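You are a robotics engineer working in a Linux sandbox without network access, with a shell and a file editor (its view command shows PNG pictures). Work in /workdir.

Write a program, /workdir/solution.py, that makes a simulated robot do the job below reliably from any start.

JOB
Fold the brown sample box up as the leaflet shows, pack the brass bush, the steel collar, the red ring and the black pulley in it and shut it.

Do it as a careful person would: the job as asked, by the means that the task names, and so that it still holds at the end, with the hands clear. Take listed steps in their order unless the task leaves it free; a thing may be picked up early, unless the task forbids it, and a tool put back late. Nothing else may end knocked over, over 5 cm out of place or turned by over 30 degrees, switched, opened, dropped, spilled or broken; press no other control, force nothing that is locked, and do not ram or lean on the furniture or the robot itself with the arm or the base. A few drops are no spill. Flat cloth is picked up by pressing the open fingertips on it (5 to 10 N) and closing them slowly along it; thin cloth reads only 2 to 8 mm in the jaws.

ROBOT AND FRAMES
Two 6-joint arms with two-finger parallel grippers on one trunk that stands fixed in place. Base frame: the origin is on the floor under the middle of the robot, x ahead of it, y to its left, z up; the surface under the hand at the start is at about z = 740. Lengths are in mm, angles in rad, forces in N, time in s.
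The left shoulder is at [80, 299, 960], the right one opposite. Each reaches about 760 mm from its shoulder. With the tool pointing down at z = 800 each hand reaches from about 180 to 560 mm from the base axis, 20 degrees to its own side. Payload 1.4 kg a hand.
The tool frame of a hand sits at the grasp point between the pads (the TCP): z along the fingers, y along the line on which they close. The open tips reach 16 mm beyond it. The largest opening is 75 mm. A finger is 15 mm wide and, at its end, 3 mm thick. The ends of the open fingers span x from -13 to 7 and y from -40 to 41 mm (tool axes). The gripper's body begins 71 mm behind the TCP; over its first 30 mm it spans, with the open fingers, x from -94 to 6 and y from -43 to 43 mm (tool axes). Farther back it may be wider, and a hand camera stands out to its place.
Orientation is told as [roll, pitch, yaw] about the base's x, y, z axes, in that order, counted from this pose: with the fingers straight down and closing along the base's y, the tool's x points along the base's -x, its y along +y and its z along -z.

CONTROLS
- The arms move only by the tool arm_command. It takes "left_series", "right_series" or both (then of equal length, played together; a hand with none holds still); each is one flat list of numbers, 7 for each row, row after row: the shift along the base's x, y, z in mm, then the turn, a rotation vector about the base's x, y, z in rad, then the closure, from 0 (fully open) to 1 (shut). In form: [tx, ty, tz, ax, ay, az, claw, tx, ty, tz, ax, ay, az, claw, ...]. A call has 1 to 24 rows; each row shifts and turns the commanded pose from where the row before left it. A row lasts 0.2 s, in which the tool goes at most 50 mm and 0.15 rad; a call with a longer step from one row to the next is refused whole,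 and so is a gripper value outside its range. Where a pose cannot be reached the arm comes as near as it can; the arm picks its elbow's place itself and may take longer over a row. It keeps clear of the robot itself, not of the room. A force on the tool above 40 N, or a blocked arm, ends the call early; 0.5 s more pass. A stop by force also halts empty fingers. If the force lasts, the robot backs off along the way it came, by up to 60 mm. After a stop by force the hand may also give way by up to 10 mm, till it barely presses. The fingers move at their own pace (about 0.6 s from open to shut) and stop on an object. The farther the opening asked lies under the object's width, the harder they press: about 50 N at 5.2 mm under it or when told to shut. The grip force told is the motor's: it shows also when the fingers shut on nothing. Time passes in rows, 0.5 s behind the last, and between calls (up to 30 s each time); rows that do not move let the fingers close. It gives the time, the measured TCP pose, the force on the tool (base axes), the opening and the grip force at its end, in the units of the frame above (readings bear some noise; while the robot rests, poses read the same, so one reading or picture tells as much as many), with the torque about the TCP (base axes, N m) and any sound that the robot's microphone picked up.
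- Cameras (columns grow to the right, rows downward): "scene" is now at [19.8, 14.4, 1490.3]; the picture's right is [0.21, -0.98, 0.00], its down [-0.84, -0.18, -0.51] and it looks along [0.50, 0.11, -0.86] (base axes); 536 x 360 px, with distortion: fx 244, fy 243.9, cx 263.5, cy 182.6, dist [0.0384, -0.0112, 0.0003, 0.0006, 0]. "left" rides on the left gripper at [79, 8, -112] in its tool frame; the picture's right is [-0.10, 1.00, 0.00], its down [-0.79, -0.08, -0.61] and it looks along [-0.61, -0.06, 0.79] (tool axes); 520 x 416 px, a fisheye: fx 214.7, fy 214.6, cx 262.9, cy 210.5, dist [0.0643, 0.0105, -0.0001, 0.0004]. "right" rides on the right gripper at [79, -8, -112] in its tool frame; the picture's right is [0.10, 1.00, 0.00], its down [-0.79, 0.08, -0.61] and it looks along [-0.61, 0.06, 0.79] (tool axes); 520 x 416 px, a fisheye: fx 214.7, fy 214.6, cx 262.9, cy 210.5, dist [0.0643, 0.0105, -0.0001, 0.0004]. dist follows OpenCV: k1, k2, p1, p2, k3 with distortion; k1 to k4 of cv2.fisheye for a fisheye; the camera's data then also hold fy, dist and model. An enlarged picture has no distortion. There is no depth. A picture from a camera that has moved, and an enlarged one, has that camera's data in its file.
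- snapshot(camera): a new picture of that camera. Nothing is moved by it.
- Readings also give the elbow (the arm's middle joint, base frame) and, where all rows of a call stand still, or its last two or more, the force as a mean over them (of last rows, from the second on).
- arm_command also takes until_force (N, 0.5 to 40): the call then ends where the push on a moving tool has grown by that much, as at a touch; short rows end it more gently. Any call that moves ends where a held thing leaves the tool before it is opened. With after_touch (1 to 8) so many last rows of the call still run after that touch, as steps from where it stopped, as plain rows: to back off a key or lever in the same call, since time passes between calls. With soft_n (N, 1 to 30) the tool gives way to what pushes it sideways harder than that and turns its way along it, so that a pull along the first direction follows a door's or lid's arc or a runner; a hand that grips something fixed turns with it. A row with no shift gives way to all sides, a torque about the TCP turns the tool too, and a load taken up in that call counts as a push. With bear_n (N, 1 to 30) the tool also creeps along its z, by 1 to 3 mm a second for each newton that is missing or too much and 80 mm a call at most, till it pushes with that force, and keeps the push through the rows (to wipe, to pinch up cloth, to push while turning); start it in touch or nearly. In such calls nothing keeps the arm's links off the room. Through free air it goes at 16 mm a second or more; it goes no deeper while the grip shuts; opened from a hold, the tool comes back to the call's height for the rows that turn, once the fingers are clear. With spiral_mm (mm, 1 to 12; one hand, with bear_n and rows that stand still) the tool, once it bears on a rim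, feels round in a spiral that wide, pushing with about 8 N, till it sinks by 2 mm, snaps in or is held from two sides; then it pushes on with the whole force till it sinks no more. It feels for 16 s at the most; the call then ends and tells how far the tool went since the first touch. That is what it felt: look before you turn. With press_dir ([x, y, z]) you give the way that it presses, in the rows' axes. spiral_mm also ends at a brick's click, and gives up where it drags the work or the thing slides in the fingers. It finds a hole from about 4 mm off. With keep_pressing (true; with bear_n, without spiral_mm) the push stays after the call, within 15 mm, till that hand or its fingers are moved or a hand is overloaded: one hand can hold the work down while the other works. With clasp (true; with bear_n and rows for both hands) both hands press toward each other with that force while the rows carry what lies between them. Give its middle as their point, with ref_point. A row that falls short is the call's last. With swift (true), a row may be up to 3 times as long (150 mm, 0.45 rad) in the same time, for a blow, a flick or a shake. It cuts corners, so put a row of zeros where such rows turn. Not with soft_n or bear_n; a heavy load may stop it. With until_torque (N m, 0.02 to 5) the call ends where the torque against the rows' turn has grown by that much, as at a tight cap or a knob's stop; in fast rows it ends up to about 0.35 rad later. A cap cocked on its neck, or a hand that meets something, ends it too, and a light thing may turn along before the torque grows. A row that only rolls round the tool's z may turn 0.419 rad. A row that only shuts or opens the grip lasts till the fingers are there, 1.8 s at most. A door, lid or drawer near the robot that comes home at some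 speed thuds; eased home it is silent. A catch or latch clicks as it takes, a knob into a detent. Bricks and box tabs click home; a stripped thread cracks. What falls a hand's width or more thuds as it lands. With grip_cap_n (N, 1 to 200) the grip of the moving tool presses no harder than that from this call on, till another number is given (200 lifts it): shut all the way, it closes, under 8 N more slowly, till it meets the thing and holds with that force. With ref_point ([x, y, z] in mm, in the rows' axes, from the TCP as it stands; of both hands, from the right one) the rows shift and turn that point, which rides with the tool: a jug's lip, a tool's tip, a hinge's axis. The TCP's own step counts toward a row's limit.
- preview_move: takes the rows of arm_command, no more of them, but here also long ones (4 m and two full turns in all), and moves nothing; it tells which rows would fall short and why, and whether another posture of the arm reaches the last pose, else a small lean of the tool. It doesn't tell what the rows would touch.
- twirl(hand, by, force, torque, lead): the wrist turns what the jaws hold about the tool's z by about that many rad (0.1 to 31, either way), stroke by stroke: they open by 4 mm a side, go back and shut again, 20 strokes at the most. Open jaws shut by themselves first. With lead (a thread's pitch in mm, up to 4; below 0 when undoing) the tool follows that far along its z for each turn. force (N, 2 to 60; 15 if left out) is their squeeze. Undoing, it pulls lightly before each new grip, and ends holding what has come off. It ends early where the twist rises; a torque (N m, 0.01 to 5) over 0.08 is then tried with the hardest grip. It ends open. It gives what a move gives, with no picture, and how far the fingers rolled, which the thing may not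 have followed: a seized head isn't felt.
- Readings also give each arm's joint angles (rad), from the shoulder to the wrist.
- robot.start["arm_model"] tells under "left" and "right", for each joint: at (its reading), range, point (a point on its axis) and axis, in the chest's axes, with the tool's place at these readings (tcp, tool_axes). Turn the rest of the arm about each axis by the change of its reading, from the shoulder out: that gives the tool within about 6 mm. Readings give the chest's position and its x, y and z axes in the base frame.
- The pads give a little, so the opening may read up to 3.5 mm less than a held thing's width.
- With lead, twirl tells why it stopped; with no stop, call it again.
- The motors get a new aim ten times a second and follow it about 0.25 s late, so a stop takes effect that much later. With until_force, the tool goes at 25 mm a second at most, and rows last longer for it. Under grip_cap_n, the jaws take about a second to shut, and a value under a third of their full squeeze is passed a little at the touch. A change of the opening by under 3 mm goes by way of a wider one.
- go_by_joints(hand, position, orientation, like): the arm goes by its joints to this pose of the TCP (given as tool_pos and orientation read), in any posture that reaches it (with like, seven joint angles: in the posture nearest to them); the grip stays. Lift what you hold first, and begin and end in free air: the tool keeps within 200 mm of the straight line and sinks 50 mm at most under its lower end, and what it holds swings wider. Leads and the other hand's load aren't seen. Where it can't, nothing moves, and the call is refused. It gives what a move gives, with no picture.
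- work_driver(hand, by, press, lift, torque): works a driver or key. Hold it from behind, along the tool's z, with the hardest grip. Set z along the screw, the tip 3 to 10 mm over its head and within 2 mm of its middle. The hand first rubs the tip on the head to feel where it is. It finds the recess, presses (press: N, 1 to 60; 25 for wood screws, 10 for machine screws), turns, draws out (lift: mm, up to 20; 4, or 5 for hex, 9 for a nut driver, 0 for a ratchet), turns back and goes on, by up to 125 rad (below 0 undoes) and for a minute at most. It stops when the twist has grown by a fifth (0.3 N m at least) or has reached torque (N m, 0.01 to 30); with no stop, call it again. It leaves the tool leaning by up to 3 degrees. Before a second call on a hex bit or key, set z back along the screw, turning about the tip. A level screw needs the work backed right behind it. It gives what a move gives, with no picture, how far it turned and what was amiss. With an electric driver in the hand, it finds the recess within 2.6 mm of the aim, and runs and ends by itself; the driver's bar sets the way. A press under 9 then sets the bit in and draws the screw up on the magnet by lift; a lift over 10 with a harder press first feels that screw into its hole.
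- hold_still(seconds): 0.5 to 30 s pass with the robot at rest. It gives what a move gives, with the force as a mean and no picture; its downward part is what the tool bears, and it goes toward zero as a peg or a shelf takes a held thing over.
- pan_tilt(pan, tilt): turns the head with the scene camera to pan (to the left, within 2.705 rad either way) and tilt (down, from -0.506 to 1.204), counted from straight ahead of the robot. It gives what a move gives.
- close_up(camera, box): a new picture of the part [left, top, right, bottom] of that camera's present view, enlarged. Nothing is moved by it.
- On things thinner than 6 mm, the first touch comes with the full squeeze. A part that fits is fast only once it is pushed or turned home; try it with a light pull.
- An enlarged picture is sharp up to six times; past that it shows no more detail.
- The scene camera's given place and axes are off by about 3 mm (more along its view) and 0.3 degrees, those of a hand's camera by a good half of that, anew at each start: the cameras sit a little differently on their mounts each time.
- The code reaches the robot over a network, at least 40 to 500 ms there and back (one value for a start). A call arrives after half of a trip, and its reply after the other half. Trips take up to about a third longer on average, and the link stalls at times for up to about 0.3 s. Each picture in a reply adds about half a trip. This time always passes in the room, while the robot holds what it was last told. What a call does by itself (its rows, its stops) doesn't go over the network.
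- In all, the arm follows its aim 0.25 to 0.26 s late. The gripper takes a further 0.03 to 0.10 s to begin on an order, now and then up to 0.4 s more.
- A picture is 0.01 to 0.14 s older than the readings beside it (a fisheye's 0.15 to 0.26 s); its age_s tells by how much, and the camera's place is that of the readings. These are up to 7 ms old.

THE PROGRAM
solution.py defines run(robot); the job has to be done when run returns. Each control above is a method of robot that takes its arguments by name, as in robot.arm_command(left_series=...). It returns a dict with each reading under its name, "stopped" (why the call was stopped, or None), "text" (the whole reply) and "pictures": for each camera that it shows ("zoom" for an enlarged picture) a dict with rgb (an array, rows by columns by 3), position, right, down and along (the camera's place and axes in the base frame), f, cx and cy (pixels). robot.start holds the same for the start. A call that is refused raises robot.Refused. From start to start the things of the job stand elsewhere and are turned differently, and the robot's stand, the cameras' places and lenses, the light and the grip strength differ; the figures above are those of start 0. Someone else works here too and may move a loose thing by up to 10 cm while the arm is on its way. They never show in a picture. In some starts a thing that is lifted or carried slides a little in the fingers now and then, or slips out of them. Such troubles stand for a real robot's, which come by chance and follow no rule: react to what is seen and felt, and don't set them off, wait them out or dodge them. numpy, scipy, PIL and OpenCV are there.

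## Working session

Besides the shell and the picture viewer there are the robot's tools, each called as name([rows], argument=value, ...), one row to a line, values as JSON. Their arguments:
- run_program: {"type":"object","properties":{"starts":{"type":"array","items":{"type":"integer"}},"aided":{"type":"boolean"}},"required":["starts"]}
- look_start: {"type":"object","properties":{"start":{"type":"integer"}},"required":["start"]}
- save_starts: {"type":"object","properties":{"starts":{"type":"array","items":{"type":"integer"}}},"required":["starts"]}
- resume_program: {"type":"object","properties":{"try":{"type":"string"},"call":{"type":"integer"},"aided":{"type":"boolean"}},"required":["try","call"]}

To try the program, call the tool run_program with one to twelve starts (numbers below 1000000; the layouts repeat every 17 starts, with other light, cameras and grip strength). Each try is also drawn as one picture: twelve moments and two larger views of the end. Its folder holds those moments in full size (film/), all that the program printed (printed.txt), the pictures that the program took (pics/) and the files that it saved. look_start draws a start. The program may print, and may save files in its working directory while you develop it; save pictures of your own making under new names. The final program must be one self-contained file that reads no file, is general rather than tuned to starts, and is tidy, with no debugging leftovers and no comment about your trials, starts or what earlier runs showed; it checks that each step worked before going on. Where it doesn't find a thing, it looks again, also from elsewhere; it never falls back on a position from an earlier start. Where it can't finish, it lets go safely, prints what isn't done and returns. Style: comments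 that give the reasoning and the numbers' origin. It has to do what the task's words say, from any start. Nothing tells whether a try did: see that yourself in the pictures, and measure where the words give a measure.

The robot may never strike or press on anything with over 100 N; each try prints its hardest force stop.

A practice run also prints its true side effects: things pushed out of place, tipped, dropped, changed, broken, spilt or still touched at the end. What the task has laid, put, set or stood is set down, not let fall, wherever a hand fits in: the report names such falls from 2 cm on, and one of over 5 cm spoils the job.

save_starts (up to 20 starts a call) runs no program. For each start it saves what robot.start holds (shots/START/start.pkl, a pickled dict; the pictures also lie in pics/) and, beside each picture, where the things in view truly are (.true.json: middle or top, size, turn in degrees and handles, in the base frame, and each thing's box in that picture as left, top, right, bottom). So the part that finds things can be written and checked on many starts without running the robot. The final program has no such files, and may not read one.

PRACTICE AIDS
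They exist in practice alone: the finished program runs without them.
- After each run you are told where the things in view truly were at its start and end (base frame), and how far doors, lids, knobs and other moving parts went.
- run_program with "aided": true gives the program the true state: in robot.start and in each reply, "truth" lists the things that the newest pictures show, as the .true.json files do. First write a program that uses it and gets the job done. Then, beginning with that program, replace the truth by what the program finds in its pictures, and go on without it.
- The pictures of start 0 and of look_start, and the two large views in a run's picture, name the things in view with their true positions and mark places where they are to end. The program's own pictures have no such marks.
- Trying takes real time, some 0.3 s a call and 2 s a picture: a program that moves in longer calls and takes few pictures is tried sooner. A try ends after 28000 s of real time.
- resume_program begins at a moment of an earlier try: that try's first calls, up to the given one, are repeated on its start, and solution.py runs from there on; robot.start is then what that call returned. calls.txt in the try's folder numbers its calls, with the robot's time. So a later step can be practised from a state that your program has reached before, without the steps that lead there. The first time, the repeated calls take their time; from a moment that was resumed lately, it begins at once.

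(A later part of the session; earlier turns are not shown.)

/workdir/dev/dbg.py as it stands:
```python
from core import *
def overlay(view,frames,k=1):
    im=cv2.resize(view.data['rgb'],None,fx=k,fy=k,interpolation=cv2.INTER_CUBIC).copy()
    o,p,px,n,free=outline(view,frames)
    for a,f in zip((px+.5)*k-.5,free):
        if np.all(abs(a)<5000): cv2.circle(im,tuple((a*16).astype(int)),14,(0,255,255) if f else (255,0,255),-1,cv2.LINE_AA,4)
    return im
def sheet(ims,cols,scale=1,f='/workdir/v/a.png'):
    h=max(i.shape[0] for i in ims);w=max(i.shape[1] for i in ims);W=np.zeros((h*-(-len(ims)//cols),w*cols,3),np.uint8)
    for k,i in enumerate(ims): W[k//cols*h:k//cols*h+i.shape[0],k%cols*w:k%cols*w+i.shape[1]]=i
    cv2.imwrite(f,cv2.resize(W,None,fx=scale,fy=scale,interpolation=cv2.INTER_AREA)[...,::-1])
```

View /workdir/v/a.png

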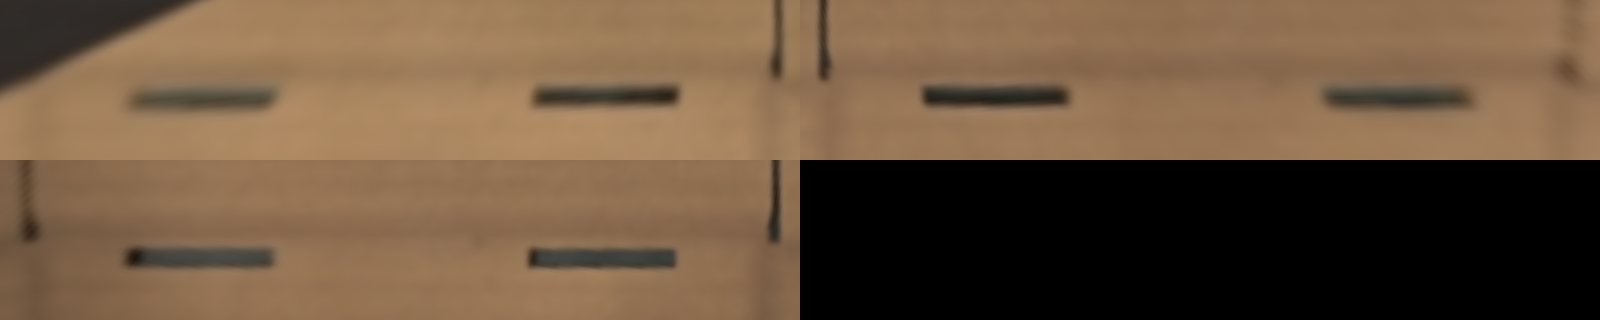

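```bash
cd /workdir; ls; ls dev; wc -l dev/*.py
```

```text
dev
pics
runs
shots
solution.py
start0
v
__pycache__
boxm.py
cal.pkl
cal1.py
cal2.py
cam.py
core.py
dbg.py
exp018.py
exp021.py
exp023.py
geo.py
kin.py
lab.py
last.sh
lg.sh
m.py
mot.py
rig.py
steps.py
t1.py
t10.py
t11.py
t2.py
t3.py
t4.py
t5.py
t6.py
t7.py
t8.py
t9.py
   94 dev/boxm.py
   45 dev/cal1.py
   21 dev/cal2.py
   28 dev/cam.py
  397 dev/core.py
   11 dev/dbg.py
   53 dev/exp018.py
   36 dev/exp021.py
   78 dev/exp023.py
   29 dev/geo.py
   35 dev/kin.py
   67 dev/lab.py
   11 dev/m.py
  102 dev/mot.py
  144 dev/rig.py
  276 dev/steps.py
   17 dev/t1.py
   11 dev/t10.py
   19 dev/t11.py
   14 dev/t2.py
   15 dev/t3.py
    6 dev/t4.py
   13 dev/t5.py
    7 dev/t6.py
   14 dev/t7.py
   20 dev/t8.py
   10 dev/t9.py
 1573 total
```

```bash
cd /workdir/dev; cat core.py
```

```text
import cv2
import numpy as np
from scipy.spatial import cKDTree
from scipy.spatial.transform import Rotation

rad, deg = np.radians, np.degrees
X, Y, Z = np.eye(3)
HANDS = ('left', 'right')
TABLE = 740.0   # height of the bench top, from the job sheet
CARD = 3.0      # thickness of the board


# ---------------------------------------------------------------- small geometry

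def unit(v):
    return v / (np.linalg.norm(v, axis=-1, keepdims=True) + 1e-12)


def turn(axis, angle):
    """Rotation matrix about a unit axis."""
    c, s = np.cos(angle), np.sin(angle)
    x, y, z = axis
    k = 1 - c
    return np.array([[c + x * x * k, x * y * k - z * s, x * z * k + y * s],
                     [y * x * k + z * s, c + y * y * k, y * z * k - x * s],
                     [z * x * k - y * s, z * y * k + x * s, c + z * z * k]])


def from_vector(v):
    angle = np.linalg.norm(v)
    return turn(np.asarray(v) / angle, angle) if angle > 1e-12 else np.eye(3)


def to_vector(R):
    return Rotation.from_matrix(R).as_rotvec()


def in_polygon(poly, pts):
    a, b, y = poly, np.roll(poly, -1, 0), pts[:, 1:2]
    rise = np.where(b[:, 1] == a[:, 1], 1e-9, b[:, 1] - a[:, 1])
    cross = ((a[:, 1] > y) != (b[:, 1] > y)) & (pts[:, :1] < a[:, 0] + (b[:, 0] - a[:, 0]) * (y - a[:, 1]) / rise)
    return cross.sum(1) % 2 == 1


# ---------------------------------------------------------------- the box

class Panel:
    """One flat piece of the blank. Its hinge runs through `at`; `out` points from there into the piece."""

    def __init__(self, parent, at, out, outline):
        self.parent = parent
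        self.at, self.out = np.array([*at, 0.]), np.array([*out, 0.])
        self.axis = np.cross(self.out, Z)
        self.poly = np.array(outline, float)
        self.width = ((self.poly - self.at[:2]) @ self.out[:2]).max()
        pts, normals = [], []
        for a, b in zip(self.poly, np.roll(self.poly, -1, 0)):
            length = np.linalg.norm(b - a)
            if length > 8:
                n = max(1, round(length / 6))
                pts += [[*(a + (b - a) * (i + .5) / n), 0] for i in range(n)]
                normals += [[(b - a)[1] / length, (a - b)[0] / length, 0]] * n
        self.rim, self.rim_normal = np.array(pts), np.array(normals)
        low, high = self.poly.min(0) + 2, self.poly.max(0)
        grid = np.mgrid[low[0]:high[0]:9, low[1]:high[1]:9].reshape(2, -1).T
        grid = grid[in_polygon(self.poly, grid)]
        self.face = np.c_[grid, np.zeros(len(grid))]


def cut_pattern():
    """The blank as measured on enlarged pictures (mm). Origin: middle of the floor; v runs toward the lid."""
    def both(half):
        return half + [(-u, v) for u, v in half[::-1]]

    p = {'floor': Panel(None, (0, 0), (0, 1), both([(91.5, -76.5), (91.5, 76.5)])),
         'front': Panel('floor', (0, -76.5), (0, -1), both([(91.5, -125), (91.5, -76.5)])),
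         'top': Panel('front', (0, -125), (0, -1), both([(89, -131), (89, -125)])),
         'inner': Panel('top', (0, -131), (0, -1), both(
             [(33.5, -178), (35.5, -181), (65.5, -181), (67.5, -178), (86.3, -178), (88.7, -131)])),
         'back': Panel('floor', (0, 76.5), (0, 1), both([(91.5, 76.5), (91.5, 125)])),
         'lid': Panel('back', (0, 125), (0, 1), both([(87.5, 125), (87.5, 268)])),
         'flap': Panel('lid', (0, 268), (0, 1), both([(82, 268), (71, 307)]))}
    for s, k in ((1, '+'), (-1, '-')):
        def side(outline):
            return [(s * u, v) for u, v in outline][::s]

        p['side' + k] = Panel('floor', (s * 91.5, 0), (s, 0), side(
            [(91.5, -73.5), (139.5, -73.5), (139.5, 73.5), (91.5, 73.5)]))
        p['front ear' + k] = Panel('side' + k, (s * 116, -73.5), (0, -1), side(
            [(94.5, -133.5), (128, -133.5), (137.5, -113.5), (137.5, -73.5), (94.5, -73.5)]))
        p['back ear' + k] = Panel('side' + k, (s * 116, 73.5), (0, 1), side(
            [(94.5, 73.5), (137.5, 73.5), (137.5, 108.3), (128, 128.3), (94.5, 128.3)]))
        p['wing' + k] = Panel('lid', (s * 87.5, 210), (s, 0), side(
            [(87.5, 130.5), (95, 132), (103, 138), (116, 153), (127, 175), (127, 245), (87.5, 260)]))
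    return p


PANELS = cut_pattern()
HINGES = list(PANELS)[1:]


def ancestry(name):
    return [] if name == 'floor' else [name] + ancestry(PANELS[name].parent)


def place_panels(pose, angles):
    """For each panel (R, t) that takes points of the flat pattern (z = 0 mid-card) to the base frame."""
    frames = {'floor': (turn(Z, pose[2]), np.array([pose[0], pose[1], TABLE + CARD / 2]))}
    for name in HINGES:
        p = PANELS[name]
        R, t = frames[p.parent]
        fold = turn(p.axis, rad(angles[name]))
        frames[name] = R @ fold, t + R @ (p.at - fold @ p.at)
    return frames


def card_depth(frames, eye, pts):
    """How far along the ray from the eye through each point card is first met, in mm past that point."""
    rays = pts - eye
    far = np.linalg.norm(rays, axis=1)
    depth = np.full(len(pts), np.inf)
    for name, (R, t) in frames.items():
        o, d = (eye - t) @ R, rays @ R
        k = (np.sign(o[2]) * CARD / 2 - o[2]) / np.where(abs(d[:, 2]) < 1e-9, 1e-9, d[:, 2])
        hit = (k > 0) & in_polygon(PANELS[name].poly, o[:2] + d[:, :2] * k[:, None])
        depth[hit] = np.minimum(depth[hit], ((k - 1) * far)[hit])
    return depth


# ---------------------------------------------------------------- the arms

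class Chain:
    """Kinematics of one arm from robot.start['arm_model']; its third entry is a joint this arm lacks."""
    USED = [0, 1, 3, 4, 5, 6]

    def __init__(self, model, chest):
        self.at, self.range = np.array(model['at'])[self.USED], np.array(model['range'])[self.USED]
        self.point = np.array(model['point'])[self.USED] + chest
        self.axis = unit(np.array(model['axis'])[self.USED])
        self.tcp = np.array(model['tcp']) + chest
        self.R = Rotation.from_matrix(np.array(model['tool_axes']).T).as_matrix()

    def forward(self, q):
        """TCP, tool axes, and a point on and the direction of every joint's axis."""
        R, t, points, axes = np.eye(3), np.zeros(3), np.empty((6, 3)), np.empty((6, 3))
        for i in range(6):
            points[i], axes[i] = R @ self.point[i] + t, R @ self.axis[i]
            R = R @ turn(self.axis[i], q[i] - self.at[i])
            t = points[i] - R @ self.point[i]
        return R @ self.tcp + t, R @ self.R, points, axes

    def inverse(self, p, R, q):
        """Joint angles nearest to q for a tool pose, and the miss in mm (200 mm stand for 1 rad)."""
        for _ in range(40):
            p1, R1, points, axes = self.forward(q)
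            miss = np.r_[p - p1, 200 * to_vector(R @ R1.T)]
            if np.linalg.norm(miss) < 0.05:
                break
            J = np.c_[np.cross(axes, p1 - points), 200 * axes].T
            step = np.linalg.solve(J.T @ J + 25 * np.eye(6), J.T @ miss)
            q, before = np.clip(q + step * min(1, 0.5 / abs(step).max()), *self.range.T), q
            if abs(q - before).max() < 1e-4:
                break
        return q, np.linalg.norm(miss)


def read_pose(reply, hand):
    R = Rotation.from_euler('xyz', reply[hand + '_orientation']).as_matrix() @ np.diag([-1., 1, -1])
    return np.array(reply[hand + '_tool_pos']), R


# ---------------------------------------------------------------- pictures

class View:
    """A picture with its camera. `tint` is about +0.3 on brown card, 0 on grey and -0.3 on the green bench."""

    def __init__(self, picture, grey=None):
        self.data = picture
        self.eye = np.array(picture['position'], float)
        self.R = Rotation.from_matrix(np.array([picture[k] for k in ('right', 'down', 'along')]).T).as_matrix()
        self.rgb = cv2.GaussianBlur(picture['rgb'].astype(np.float32), (0, 0), 0.7)
        r, g, b = np.moveaxis(self.rgb + 8, 2, 0)
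        tint = np.log(r / np.sqrt(g * b))
        if grey is None:
            # Each camera has its own colour cast; the card is the commonest warm colour in a wide view.
            count, bins = np.histogram(tint[r > 50], np.arange(0.18, 0.5, 0.02))
            grey = bins[count.argmax()] + 0.01 - 0.3
        self.grey, self.tint = grey, (tint - grey).astype(np.float32)
        self.warmth = (r * np.exp(-grey) - (g + b) / 2).astype(np.float32)
        self.shade = np.log(r + g + b).astype(np.float32)

    def project(self, pts):
        d = self.data
        x, y, z = np.moveaxis((pts - self.eye) @ self.R, -1, 0)
        k = d.get('dist')
        if d.get('model') == 'fisheye':
            r = np.hypot(x, y) + 1e-9
            t = np.arctan2(r, z)
            scale = t * (1 + k[0] * t ** 2 + k[1] * t ** 4 + k[2] * t ** 6 + k[3] * t ** 8) / r
            a, b = x * scale, y * scale
        else:
            a, b = x / np.maximum(z, 1), y / np.maximum(z, 1)
            if d.get('model') == 'radial':
                r2 = np.minimum(a * a + b * b, 3)
                scale = 1 + k[0] * r2 + k[1] * r2 ** 2 + k[4] * r2 ** 3
                a, b = (a * scale + 2 * k[2] * a * b + k[3] * (r2 + 2 * a * a),
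                        b * scale + k[2] * (r2 + 2 * b * b) + 2 * k[3] * a * b)
        return np.stack([d['f'] * a + d['cx'], d.get('fy', d['f']) * b + d['cy']], -1)

    @staticmethod
    def sample(plane, px):
        """Values of an image plane at pixel positions of shape (n, m, 2); NaN outside the picture."""
        px = px.astype(np.float32)
        return cv2.remap(plane, px[..., 0], px[..., 1], cv2.INTER_LINEAR, borderValue=np.nan)


def outline(view, frames):
    """Visible points on the card's edges: owner panel, place, pixel, outward image normal, bench behind?"""
    owner, pts, out, face = [], [], [], []
    for i, (name, (R, t)) in enumerate(frames.items()):
        p = PANELS[name]
        owner += [i] * len(p.rim)
        pts.append(p.rim @ R.T + t)
        out.append(p.rim_normal @ R.T)
        face.append(np.tile(R[:, 2], (len(p.rim), 1)))
    owner, pts, out, face = np.array(owner), np.concatenate(pts), np.concatenate(out), np.concatenate(face)
    ray, along = unit(pts - view.eye), np.cross(face, out)
    across = unit(np.cross(along, ray))
    across *= np.sign((across * out).sum(1))[:, None]
    # Of the two corners of the cut edge, the one that sticks out farther makes the outline.
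    pts = pts + face * np.sign((face * across).sum(1))[:, None] * CARD / 2
    behind = np.minimum(card_depth(frames, view.eye, pts + across), card_depth(frames, view.eye, pts + 5 * across))
    keep = (behind > 12) & (card_depth(frames, view.eye, pts - across) > -8) & (abs((along * ray).sum(1)) < 0.95)
    owner, pts, across, along, behind = owner[keep], pts[keep], across[keep], along[keep], behind[keep]
    px = view.project(pts)
    tangent = unit(view.project(pts + along) - px)
    normal = np.c_[tangent[:, 1], -tangent[:, 0]]
    normal *= np.sign((normal * (view.project(pts + across) - px)).sum(1))[:, None]
    return owner, pts, px, normal, np.isinf(behind)


def edge_strength(view, px, normal, free, reach):
    """Evidence (0..1) for a card edge at each half pixel within `reach` along the normals."""
    offsets = np.arange(-reach - 3, reach + 3.01, 0.5)
    line = px[:, None] + offsets[None, :, None] * normal[:, None]
    tint, warmth, shade = (view.sample(plane, line) for plane in (view.tint, view.warmth, view.shade))
    with np.errstate(invalid='ignore'):
        inside_card = tint[:, :-12] > 0.15
        step = (warmth[:, 4:-8] - warmth[:, 8:-4]) / (abs(warmth[:, :-12]) + abs(warmth[:, 12:]) + 15)
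        on_bench = np.where(inside_card & (tint[:, 12:] < -0.1), step, 0)
        on_card = np.where(inside_card & (tint[:, 12:] > 0.15), abs(shade[:, 4:-8] - shade[:, 8:-4]) * 3, 0)
    return offsets[6:-6], np.nan_to_num(np.where(free[:, None], on_bench, on_card))


class Tracker:
    """Kalman filter over the box (place, turn, 14 creases) and the errors of both arms and the head camera.

    An arm's error is a set of joint offsets: a lasting part, and a part that holds near the last look only
    (play and sag change with the posture). So a look from a hand gives that hand's place relative to the box.
    """
    POSE, ANGLES, HEAD = slice(0, 3), slice(3, 17), slice(17, 23)
    LASTING = {'left': slice(23, 29), 'right': slice(29, 35)}
    LOCAL = {'left': slice(35, 41), 'right': slice(41, 47)}
    LOCAL_SPREAD = np.array([.005, .005, .008, .015, .015, .015])

    def __init__(self, chains):
        self.chains = chains
        self.x = np.zeros(47)
        # The job sheet's figures: head camera 3 mm and 0.3 degrees, hands 2 to 6 degrees in all.
        self.P = np.diag(np.r_[20, 20, .1, [.3] * 14, [3] * 3, [.005] * 3, [.02, .03, .03, .05, .03, .03] * 2,
                               self.LOCAL_SPREAD, self.LOCAL_SPREAD] ** 2)
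        self.grey = {}

    @property
    def pose(self):
        return self.x[self.POSE]

    @property
    def angles(self):
        return dict(zip(HINGES, self.x[self.ANGLES]))

    def frames(self, **changed):
        return place_panels(self.pose, {**self.angles, **changed})

    def offsets(self, hand):
        return self.x[self.LASTING[hand]] + self.x[self.LOCAL[hand]]

    def forget(self, index, value, spread):
        self.x[index] = value
        self.P[index, :] = self.P[:, index] = 0
        self.P[index, index] = np.square(spread)

    def set_angle(self, name, value, spread):
        self.forget(3 + HINGES.index(name), value, spread)

    def spread(self, name):
        i = 3 + HINGES.index(name)
        return np.sqrt(self.P[i, i])

    def loosen(self, mm, turned):
        self.P[[0, 1, 2], [0, 1, 2]] += np.square([mm, mm, turned])

    def view(self, picture, camera, q=None):
        """Wrap a new picture; q: the joint readings of the hand that carries the camera."""
        view = View(picture, self.grey.get(camera))
        self.grey[camera] = view.grey
        view.camera, view.q, view.given = camera, q, (view.eye, view.R)
        if camera in HANDS:
            self.forget(np.r_[self.LOCAL[camera]], 0, self.LOCAL_SPREAD)
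        self.correct(view)
        return view

    def correct(self, view):
        eye, R = view.given
        if view.camera in HANDS:
            chain = self.chains[view.camera]
            p0, R0 = chain.forward(view.q)[:2]
            p1, R1, view.points, view.axes = chain.forward(view.q + self.offsets(view.camera))
            view.eye, view.R = p1 + R1 @ R0.T @ (eye - p0), R1 @ R0.T @ R
        else:
            view.eye, view.R = eye + self.x[self.HEAD][:3], from_vector(self.x[self.HEAD][3:]) @ R

    def jacobian(self, view, frames, owner, pts, px, normal):
        """How far each outline point moves along its image normal for a unit change of each state."""
        g = np.stack([((view.project(pts + 0.1 * e) - px) * normal).sum(1) / 0.1 for e in np.eye(3)], 1)

        def swing(point, axis):
            return (np.cross(axis, pts - point) * g).sum(1)

        J = np.zeros((len(pts), len(self.x)))
        J[:, :2], J[:, 2] = g[:, :2], swing(frames['floor'][1], Z)
        for i, name in enumerate(HINGES):
            R, t = frames[name]
            carried = np.array([name in ancestry(other) for other in PANELS])[owner]
            J[:, 3 + i] = carried * rad(swing(R @ PANELS[name].at + t, R @ PANELS[name].axis))
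        if view.camera in HANDS:
            J[:, self.LASTING[view.camera]] = J[:, self.LOCAL[view.camera]] = np.stack(
                [-swing(p, a) for p, a in zip(view.points, view.axes)], 1)
        else:
            J[:, self.HEAD] = -np.c_[g, np.stack([swing(view.eye, e) for e in np.eye(3)], 1)]
        return J

    def fit(self, view, reaches=(24, 16, 10, 6, 4, 3, 2)):
        """Pull the model onto the edges in the picture; returns the share and number of edge points met."""
        x0, weight0 = self.x.copy(), np.linalg.inv(self.P)
        for reach in reaches:
            self.correct(view)
            frames = self.frames()
            owner, pts, px, normal, free = outline(view, frames)
            if len(pts) < 10:
                self.x = x0
                return 0, 0
            offsets, strength = edge_strength(view, px, normal, free, reach)
            best = (strength * np.exp(-(offsets / (1.5 * reach)) ** 2)).argmax(1).clip(2, len(offsets) - 3)
            near = np.take_along_axis(strength, best[:, None] + np.arange(-2, 3), 1)
            peak = (near - near[:, 2:3] / 2).clip(0)
            error = offsets[best] + 0.5 * (peak @ np.arange(-2, 3)) / (peak.sum(1) + 1e-9)
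            # Card on card is a faint cue that creases and shadows mimic: trust it only close up, and less.
            trust = (near[:, 2] > 0.15) * np.where(free, 1, 0.3 * (reach <= 6))
            J = self.jacobian(view, frames, owner, pts, px, normal)
            sigma, step = max(reach / 3, 0.8), np.zeros(len(x0))
            for _ in range(6):
                # Neighbouring points share their errors, so four of them count as one.
                w = trust / (1 + ((error - J @ step) / (1.5 * sigma)) ** 2) ** 2 / sigma ** 2 / 4
                information = J.T @ (J * w[:, None]) + weight0
                step = np.linalg.solve(information, J.T @ (w * error) - weight0 @ (self.x - x0))
            self.x = self.x + step
        self.P = np.linalg.inv(information)
        self.correct(view)
        met = (trust > 0) & (abs(error - J @ step) < 1.5)
        # A point that should be card but shows bench, or the other way round, speaks against the fit.
        with np.errstate(invalid='ignore'):
            tint = view.sample(view.tint, px[:, None] + np.array([-4, 4])[None, :, None] * normal[:, None])
            wrong = (tint[:, 0] < -0.15) | (free & (tint[:, 1] > 0.2))
        return met.sum() / max(1, met.sum() + (wrong & ~met).sum()), int((met & free).sum())

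    def search(self, view, centre, radius, turns):
        """Coarse place and turn of the box from its colour: card inside the outline, none just outside."""
        frames = place_panels((0, 0, 0), self.angles)
        inner = np.concatenate([PANELS[n].face @ R.T + t for n, (R, t) in frames.items()])[::4]
        outer = np.concatenate([(PANELS[n].rim + 12 * PANELS[n].rim_normal) @ R.T + t
                                for n, (R, t) in frames.items()])
        evidence = np.clip(view.tint / 0.2, -1, 1)
        best = (-np.inf, None)
        for pitch, spin in ((12, turns), (4, rad([-4, -2, 0, 2, 4]))):
            shifts = np.mgrid[-radius:radius + 1:pitch, -radius:radius + 1:pitch, :1].reshape(3, -1).T + [*centre, 0]
            for yaw in spin + (0 if best[1] is None else best[1][2]):
                R = turn(Z, yaw)
                rim = outer[np.isinf(card_depth(frames, (view.eye - [*centre, 0]) @ R, outer))][::2]
                seen = [np.nan_to_num(view.sample(evidence, view.project(p @ R.T + shifts[:, None])))
                        for p in (inner, rim)]
                score = seen[0].mean(1) - seen[1].mean(1)
                if score.max() > best[0]:
                    best = score.max(), np.r_[shifts[score.argmax(), :2], yaw]
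            centre, radius = best[1][:2], 12
        self.forget(np.arange(3), best[1], [8, 8, 0.04])
        return best[0]
```

```bash
cd /workdir/dev; cat rig.py; cat lab.py
```

```text
from core import *

# ---------------------------------------------------------------- moving

TIP = np.array([0, 0, 16.])                         # end of the shut fingers, in the tool frame
STIFFNESS = np.array([80, 80, 80, 10, 10, 10]) * 1e3  # N mm per rad, from how far a pushing arm trails its aim
DOWN = np.diag([-1., 1, -1])                        # tool axes with the fingers straight down


class Trouble(Exception):
    """A move or a step did not go as planned."""


def leaning(yaw, lean=0, toward=0):
    """Tool turned by yaw about the vertical, its body then leant toward a compass direction (all degrees)."""
    return from_vector(rad(lean) * turn(Z, rad(toward)) @ Y) @ turn(Z, rad(yaw)) @ DOWN


class Rig:
    """The robot, with what has been seen of its errors and of the box."""

    def __init__(self, robot):
        self.robot, self.reply = robot, robot.start
        chest = np.array(robot.start['chest position'])
        self.chains = {h: Chain(robot.start['arm_model'][h], chest) for h in HANDS}
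        self.box = Tracker(self.chains)
        self.sent = {h: read_pose(self.reply, h) for h in HANDS}
        self.opening = {h: 75. for h in HANDS}
        self.lag = {h: np.zeros(6) for h in HANDS}

    def call(self, name, **arguments):
        reply = getattr(self.robot, name)(**arguments)
        self.reply = {**self.reply, **reply}
        return reply

    def joints(self, hand):
        read = np.array(self.reply[hand + '_joint angles'])[Chain.USED]
        return self.chains[hand].inverse(*read_pose(self.reply, hand), read)[0]

    def width(self, hand):
        return self.reply[hand + '_grip_width']

    def where(self, hand, at=TIP):
        """True place of a point of the tool, and the tool's true axes."""
        p, R = self.chains[hand].forward(self.joints(hand) + self.box.offsets(hand))[:2]
        return p + R @ at, R

    def look(self, camera, **how):
        picture = self.call('snapshot', camera=camera)['pictures'][camera]
        view = self.box.view(picture, camera, self.joints(camera) if camera in HANDS else None)
        return self.box.fit(view, **how)

    def solve(self, hand, point, R, at=TIP):
        """True joint angles that put the tool point `at` on `point`; None where there are none."""
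        now = self.joints(hand)
        for seed in (now, np.r_[now[:5], 0]):
            q, miss = self.chains[hand].inverse(point - R @ at, R, seed)
            if miss < 1:
                return q

    def reaches(self, hand, poses, spare=0.06):
        """Whether all (point, R) are within reach with `spare` rad left in each joint for sag and pushing."""
        low, high = self.chains[hand].range.T + self.box.offsets(hand)
        solutions = (self.solve(hand, *pose) for pose in poses)
        return all(q is not None and (q > low + spare).all() and (q < high - spare).all() for q in solutions)

    def aim(self, hand, point, R, at=TIP, force=None, moment=0, opening=None):
        """The pose to send so that the tool point `at` truly comes to `point` and exerts a force (N) and a
        moment (N mm) there: the joints are springs, so each is sent its torque's worth beyond the place."""
        chain, q = self.chains[hand], self.solve(hand, point, R, at)
        if q is None:
            raise Trouble(f'the {hand} hand does not reach {np.round(point)}')
        if force is not None:
            points, axes = chain.forward(q)[2:]
            q = q + (axes * (np.cross(point - points, force) + moment)).sum(1) / STIFFNESS
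        return *chain.forward(q - self.box.offsets(hand) + self.lag[hand])[:2], opening

    def rows(self, hand, way, step, spin):
        (p, R), opening, rows = self.sent[hand], self.opening[hand], []
        for p1, R1, opening1 in way:
            opening1 = opening if opening1 is None else opening1
            swing = to_vector(R1 @ R.T)
            n = int(max(1, np.ceil(np.linalg.norm(p1 - p) / step), np.ceil(np.linalg.norm(swing) / spin)))
            rows += [[*(p1 - p) / n, *swing / n, 1 - w / 75] for w in np.linspace(opening, opening1, n + 1)[1:]]
            p, R, opening = p1, R1, opening1
        return rows

    def move(self, ways, step=45, spin=0.14, **options):
        """Send each hand along its way, a list of aims, by at most `step` mm and `spin` rad a row."""
        series = {h: self.rows(h, way, step, spin) for h, way in ways.items()}
        count = max(map(len, series.values()))
        for rows in series.values():
            rows += [[0] * 6 + rows[-1][6:]] * (count - len(rows))
        for first in range(0, count, 24):
            part = {h: np.array(rows[first:first + 24]) for h, rows in series.items()}
            reply = self.call('arm_command', **{h + '_series': rows.ravel().tolist() for h, rows in part.items()},
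                              **options)
            for h, rows in part.items():
                p, R = self.sent[h]
                for row in rows:
                    p, R = p + row[:3], from_vector(row[3:6]) @ R
                self.sent[h], self.opening[h] = (p, R), 75 * (1 - rows[-1, 6])
                if 'commanded pose is now the measured' in reply['text']:
                    self.sent[h] = read_pose(reply, h)
            if reply['stopped'] or 'out of reach' in reply['text']:
                raise Trouble(reply['stopped'] or 'a pose was out of reach')

    def wait(self, seconds):
        self.call('hold_still', seconds=seconds)

    def grip(self, hand, opening, **options):
        self.move({hand: [(*self.sent[hand], opening)]}, **options)

    def route(self, hand, point, R, at=TIP, opening=None, clear=70):
        """Aims that take the hand up till its tips are `clear` mm over the bench, across and down to a pose.
        The way across is straight in the joints, so that no joint meets its end on it."""
        chain = self.chains[hand]

        def raised(p, R):
            return p + Z * max(0, TABLE + clear - (p + R @ TIP)[2]), R

        goal = self.aim(hand, point, R, at, opening=opening)
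        first = chain.inverse(*raised(*self.sent[hand]), self.joints(hand))[0]
        last = chain.inverse(*raised(*goal[:2]), self.solve(hand, point, R, at))[0]
        count = int(abs(last - first).max() / 0.4) + 2
        way = [(*raised(*chain.forward(q)[:2]), None) for q in np.linspace(first, last, count)]
        return way[:-1] + [(*way[-1][:2], opening), goal]

    def learn_lag(self, hand):
        """In free air the gap between the aim and the reading is sag and friction; later aims allow for it."""
        q = self.joints(hand)
        self.lag[hand] = self.chains[hand].inverse(*self.sent[hand], q)[0] - q

    def travel(self, hand, point, R, at=TIP, opening=None, clear=70):
        self.move({hand: self.route(hand, point, R, at, opening, clear)}, grip_cap_n=200)
        self.learn_lag(hand)

    def settle(self, hand, point, R, at=TIP, within=1.5, tries=2):
        """Go the last bit to a pose in free air and work off what sag and friction leave of the way."""
        for _ in range(tries):
            self.move({hand: [self.aim(hand, point, R, at)]}, step=15)
            self.learn_lag(hand)
            if np.linalg.norm(self.where(hand, at)[0] - point) < within:
                break
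"""Development wrapper: log, truth, overlays, resume."""
import pickle, glob, os, time, traceback
import rig as _rig
from rig import *
from dbg import overlay
np.set_printoptions(precision=1,suppress=True,linewidth=200)
LOG=open('log.txt','w')
def log(*a): print(*a,file=LOG,flush=True)
SHORT={'right side':'side+','left side':'side-','right front ear':'front ear+','left front ear':'front ear-','right back ear':'back ear+','left back ear':'back ear-','front wall':'front','wall top':'top','inner wall':'inner','back wall':'back','lid':'lid','lid flap':'flap','right lid wing':'wing+','left lid wing':'wing-'}
AB={n:''.join(w[0] for w in n.split())+(n[-1] if n[-1] in '+-' else n[1]) for n in HINGES}
START=int(os.getcwd().split('start')[-1]) if 'start' in os.getcwd() else -1
class Lab(Rig):
    def __init__(s,robot):
        s.truth={};s.n=0;s.rec=[];s.np=0;s.resumed=False
        if robot.start['t']>0.5:
            r=robot.start;best=(1e9,)
            for f in sorted(glob.glob(f'/workdir/runs/*start{START}/state.pkl'))[-40:]:
                fh=open(f,'rb')
                while True:
                    try: key,blob=pickle.load(fh)
                    except Exception: break
                    d=abs(r['t']-key[0])*.05+sum(np.linalg.norm(np.array(r[h+'_tool_pos'])-k) for h,k in zip(HANDS,key[1:]))
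                    if d<=best[0]+1e-9: best=(d,blob,f)
            s.__dict__.update(pickle.loads(best[1]));s.robot=robot;s.reply={**s.reply,**r};s.resumed=True;log('resumed',round(best[0],2),best[2],'call',s.n)
        else: Rig.__init__(s,robot)
        s.note(robot.start)
    def note(s,r):
        for t in r.get('truth',[]): s.truth[t['name']]=t
    def save(s):
        s.job={k:v for k,v in s.jobref.__dict__.items() if k not in('rig','box')};d={k:v for k,v in s.__dict__.items() if k not in('robot','reply','jobref')};d['reply']={k:v for k,v in s.reply.items() if k not in('pictures','truth','text')}
        with open('state.pkl','ab') as f: pickle.dump(((s.reply['t'],*[np.array(s.reply[h+'_tool_pos']) for h in HANDS]),pickle.dumps(d)),f)
    def call(s,name,**k):
        s.save()
        r=Rig.call(s,name,**k);s.n+=1;s.note(r)
        if name=='arm_command':
            extra=[l for l in r['text'].split('\n') if l and not l.startswith(('t:','left_','right_','chest','head','left joints','right joints','stops so far'))]
            if extra: log('   >',s.n,' | '.join(extra)[:220])
        return r
    def ta(s): return {SHORT[n[17:]]:t['now'] for n,t in s.truth.items() if 'now' in t and n[17:] in SHORT}
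    def tpose(s):
        b=s.truth['brown sample box'];return np.array([*b['centre'][:2],rad(b['yaw'])])
    def state(s):
        p=s.box.pose;ta=s.ta();A=s.box.angles;o=f"#{s.n} t{s.reply['t']:.0f} box {p[0]:.0f},{p[1]:.0f},{deg(p[2])%360:.0f}"
        if 'brown sample box' in s.truth:
            b=s.truth['brown sample box'];o+=f" (true {b['centre'][0]:.0f},{b['centre'][1]:.0f},{b['yaw']%360:.0f} z{b['centre'][2]-740:.0f} tilt{b['tilt']})"
        return o+' '+' '.join(f"{AB[n]}={A[n]:.0f}"+(f"({ta[n]:.0f})" if n in ta else '') for n in HINGES if abs(A[n])>2 or abs(ta.get(n,0))>2)
    def look(s,camera,**how):
        picture=s.call('snapshot',camera=camera)['pictures'][camera]
        view=s.box.view(picture,camera,s.joints(camera) if camera in HANDS else None)
        pickle.dump((picture,camera,view.q,s.box.x,s.box.P,s.box.grey,s.ta()),open(f'view{s.n:03d}.pkl','wb'))
        r=s.box.fit(view,**how)
        cv2.imwrite(f'ov{s.n:03d}.png',overlay(view,s.box.frames())[...,::-1]);log('  look',camera,'%.2f %d'%r,s.state());return r
    def report(s,h,name,tag):
        r=s.reply;ta=s.ta();log('   ',s.n,tag,name,'w%.1f g%.0f'%(s.width(h),r[h+'_grip_force']),'F',np.array(r[h+'_force']),'M',np.array(r[h+'_moment'])*10,' '.join(f'{AB[n]}={a:.1f}' for n,a in ta.items() if abs(a)>2 and (n==name or n in ancestry(name) or name in ancestry(n))))
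    def snap(s,camera,box=None):
        picture=(s.call('snapshot',camera=camera)['pictures'][camera] if box is None else s.call('close_up',camera=camera,box=box)['pictures']['zoom'])
        cv2.imwrite(f'ov{s.n:03d}.png',picture['rgb'][...,::-1])
def guarded(f):
    def run(robot):
        from steps import Folder
        g=Lab(robot);job=Folder(g)
        if g.resumed: job.__dict__.update(g.job);job.rig=g;job.box=g.box
        g.jobref=job
        try: f(g,job)
        except Exception: log(''.join(l+'\n' for l in traceback.format_exc().split('\n')[-14:] if '^^' not in l and '~~' not in l))
        g.save();log('END',g.state())
    return run
```

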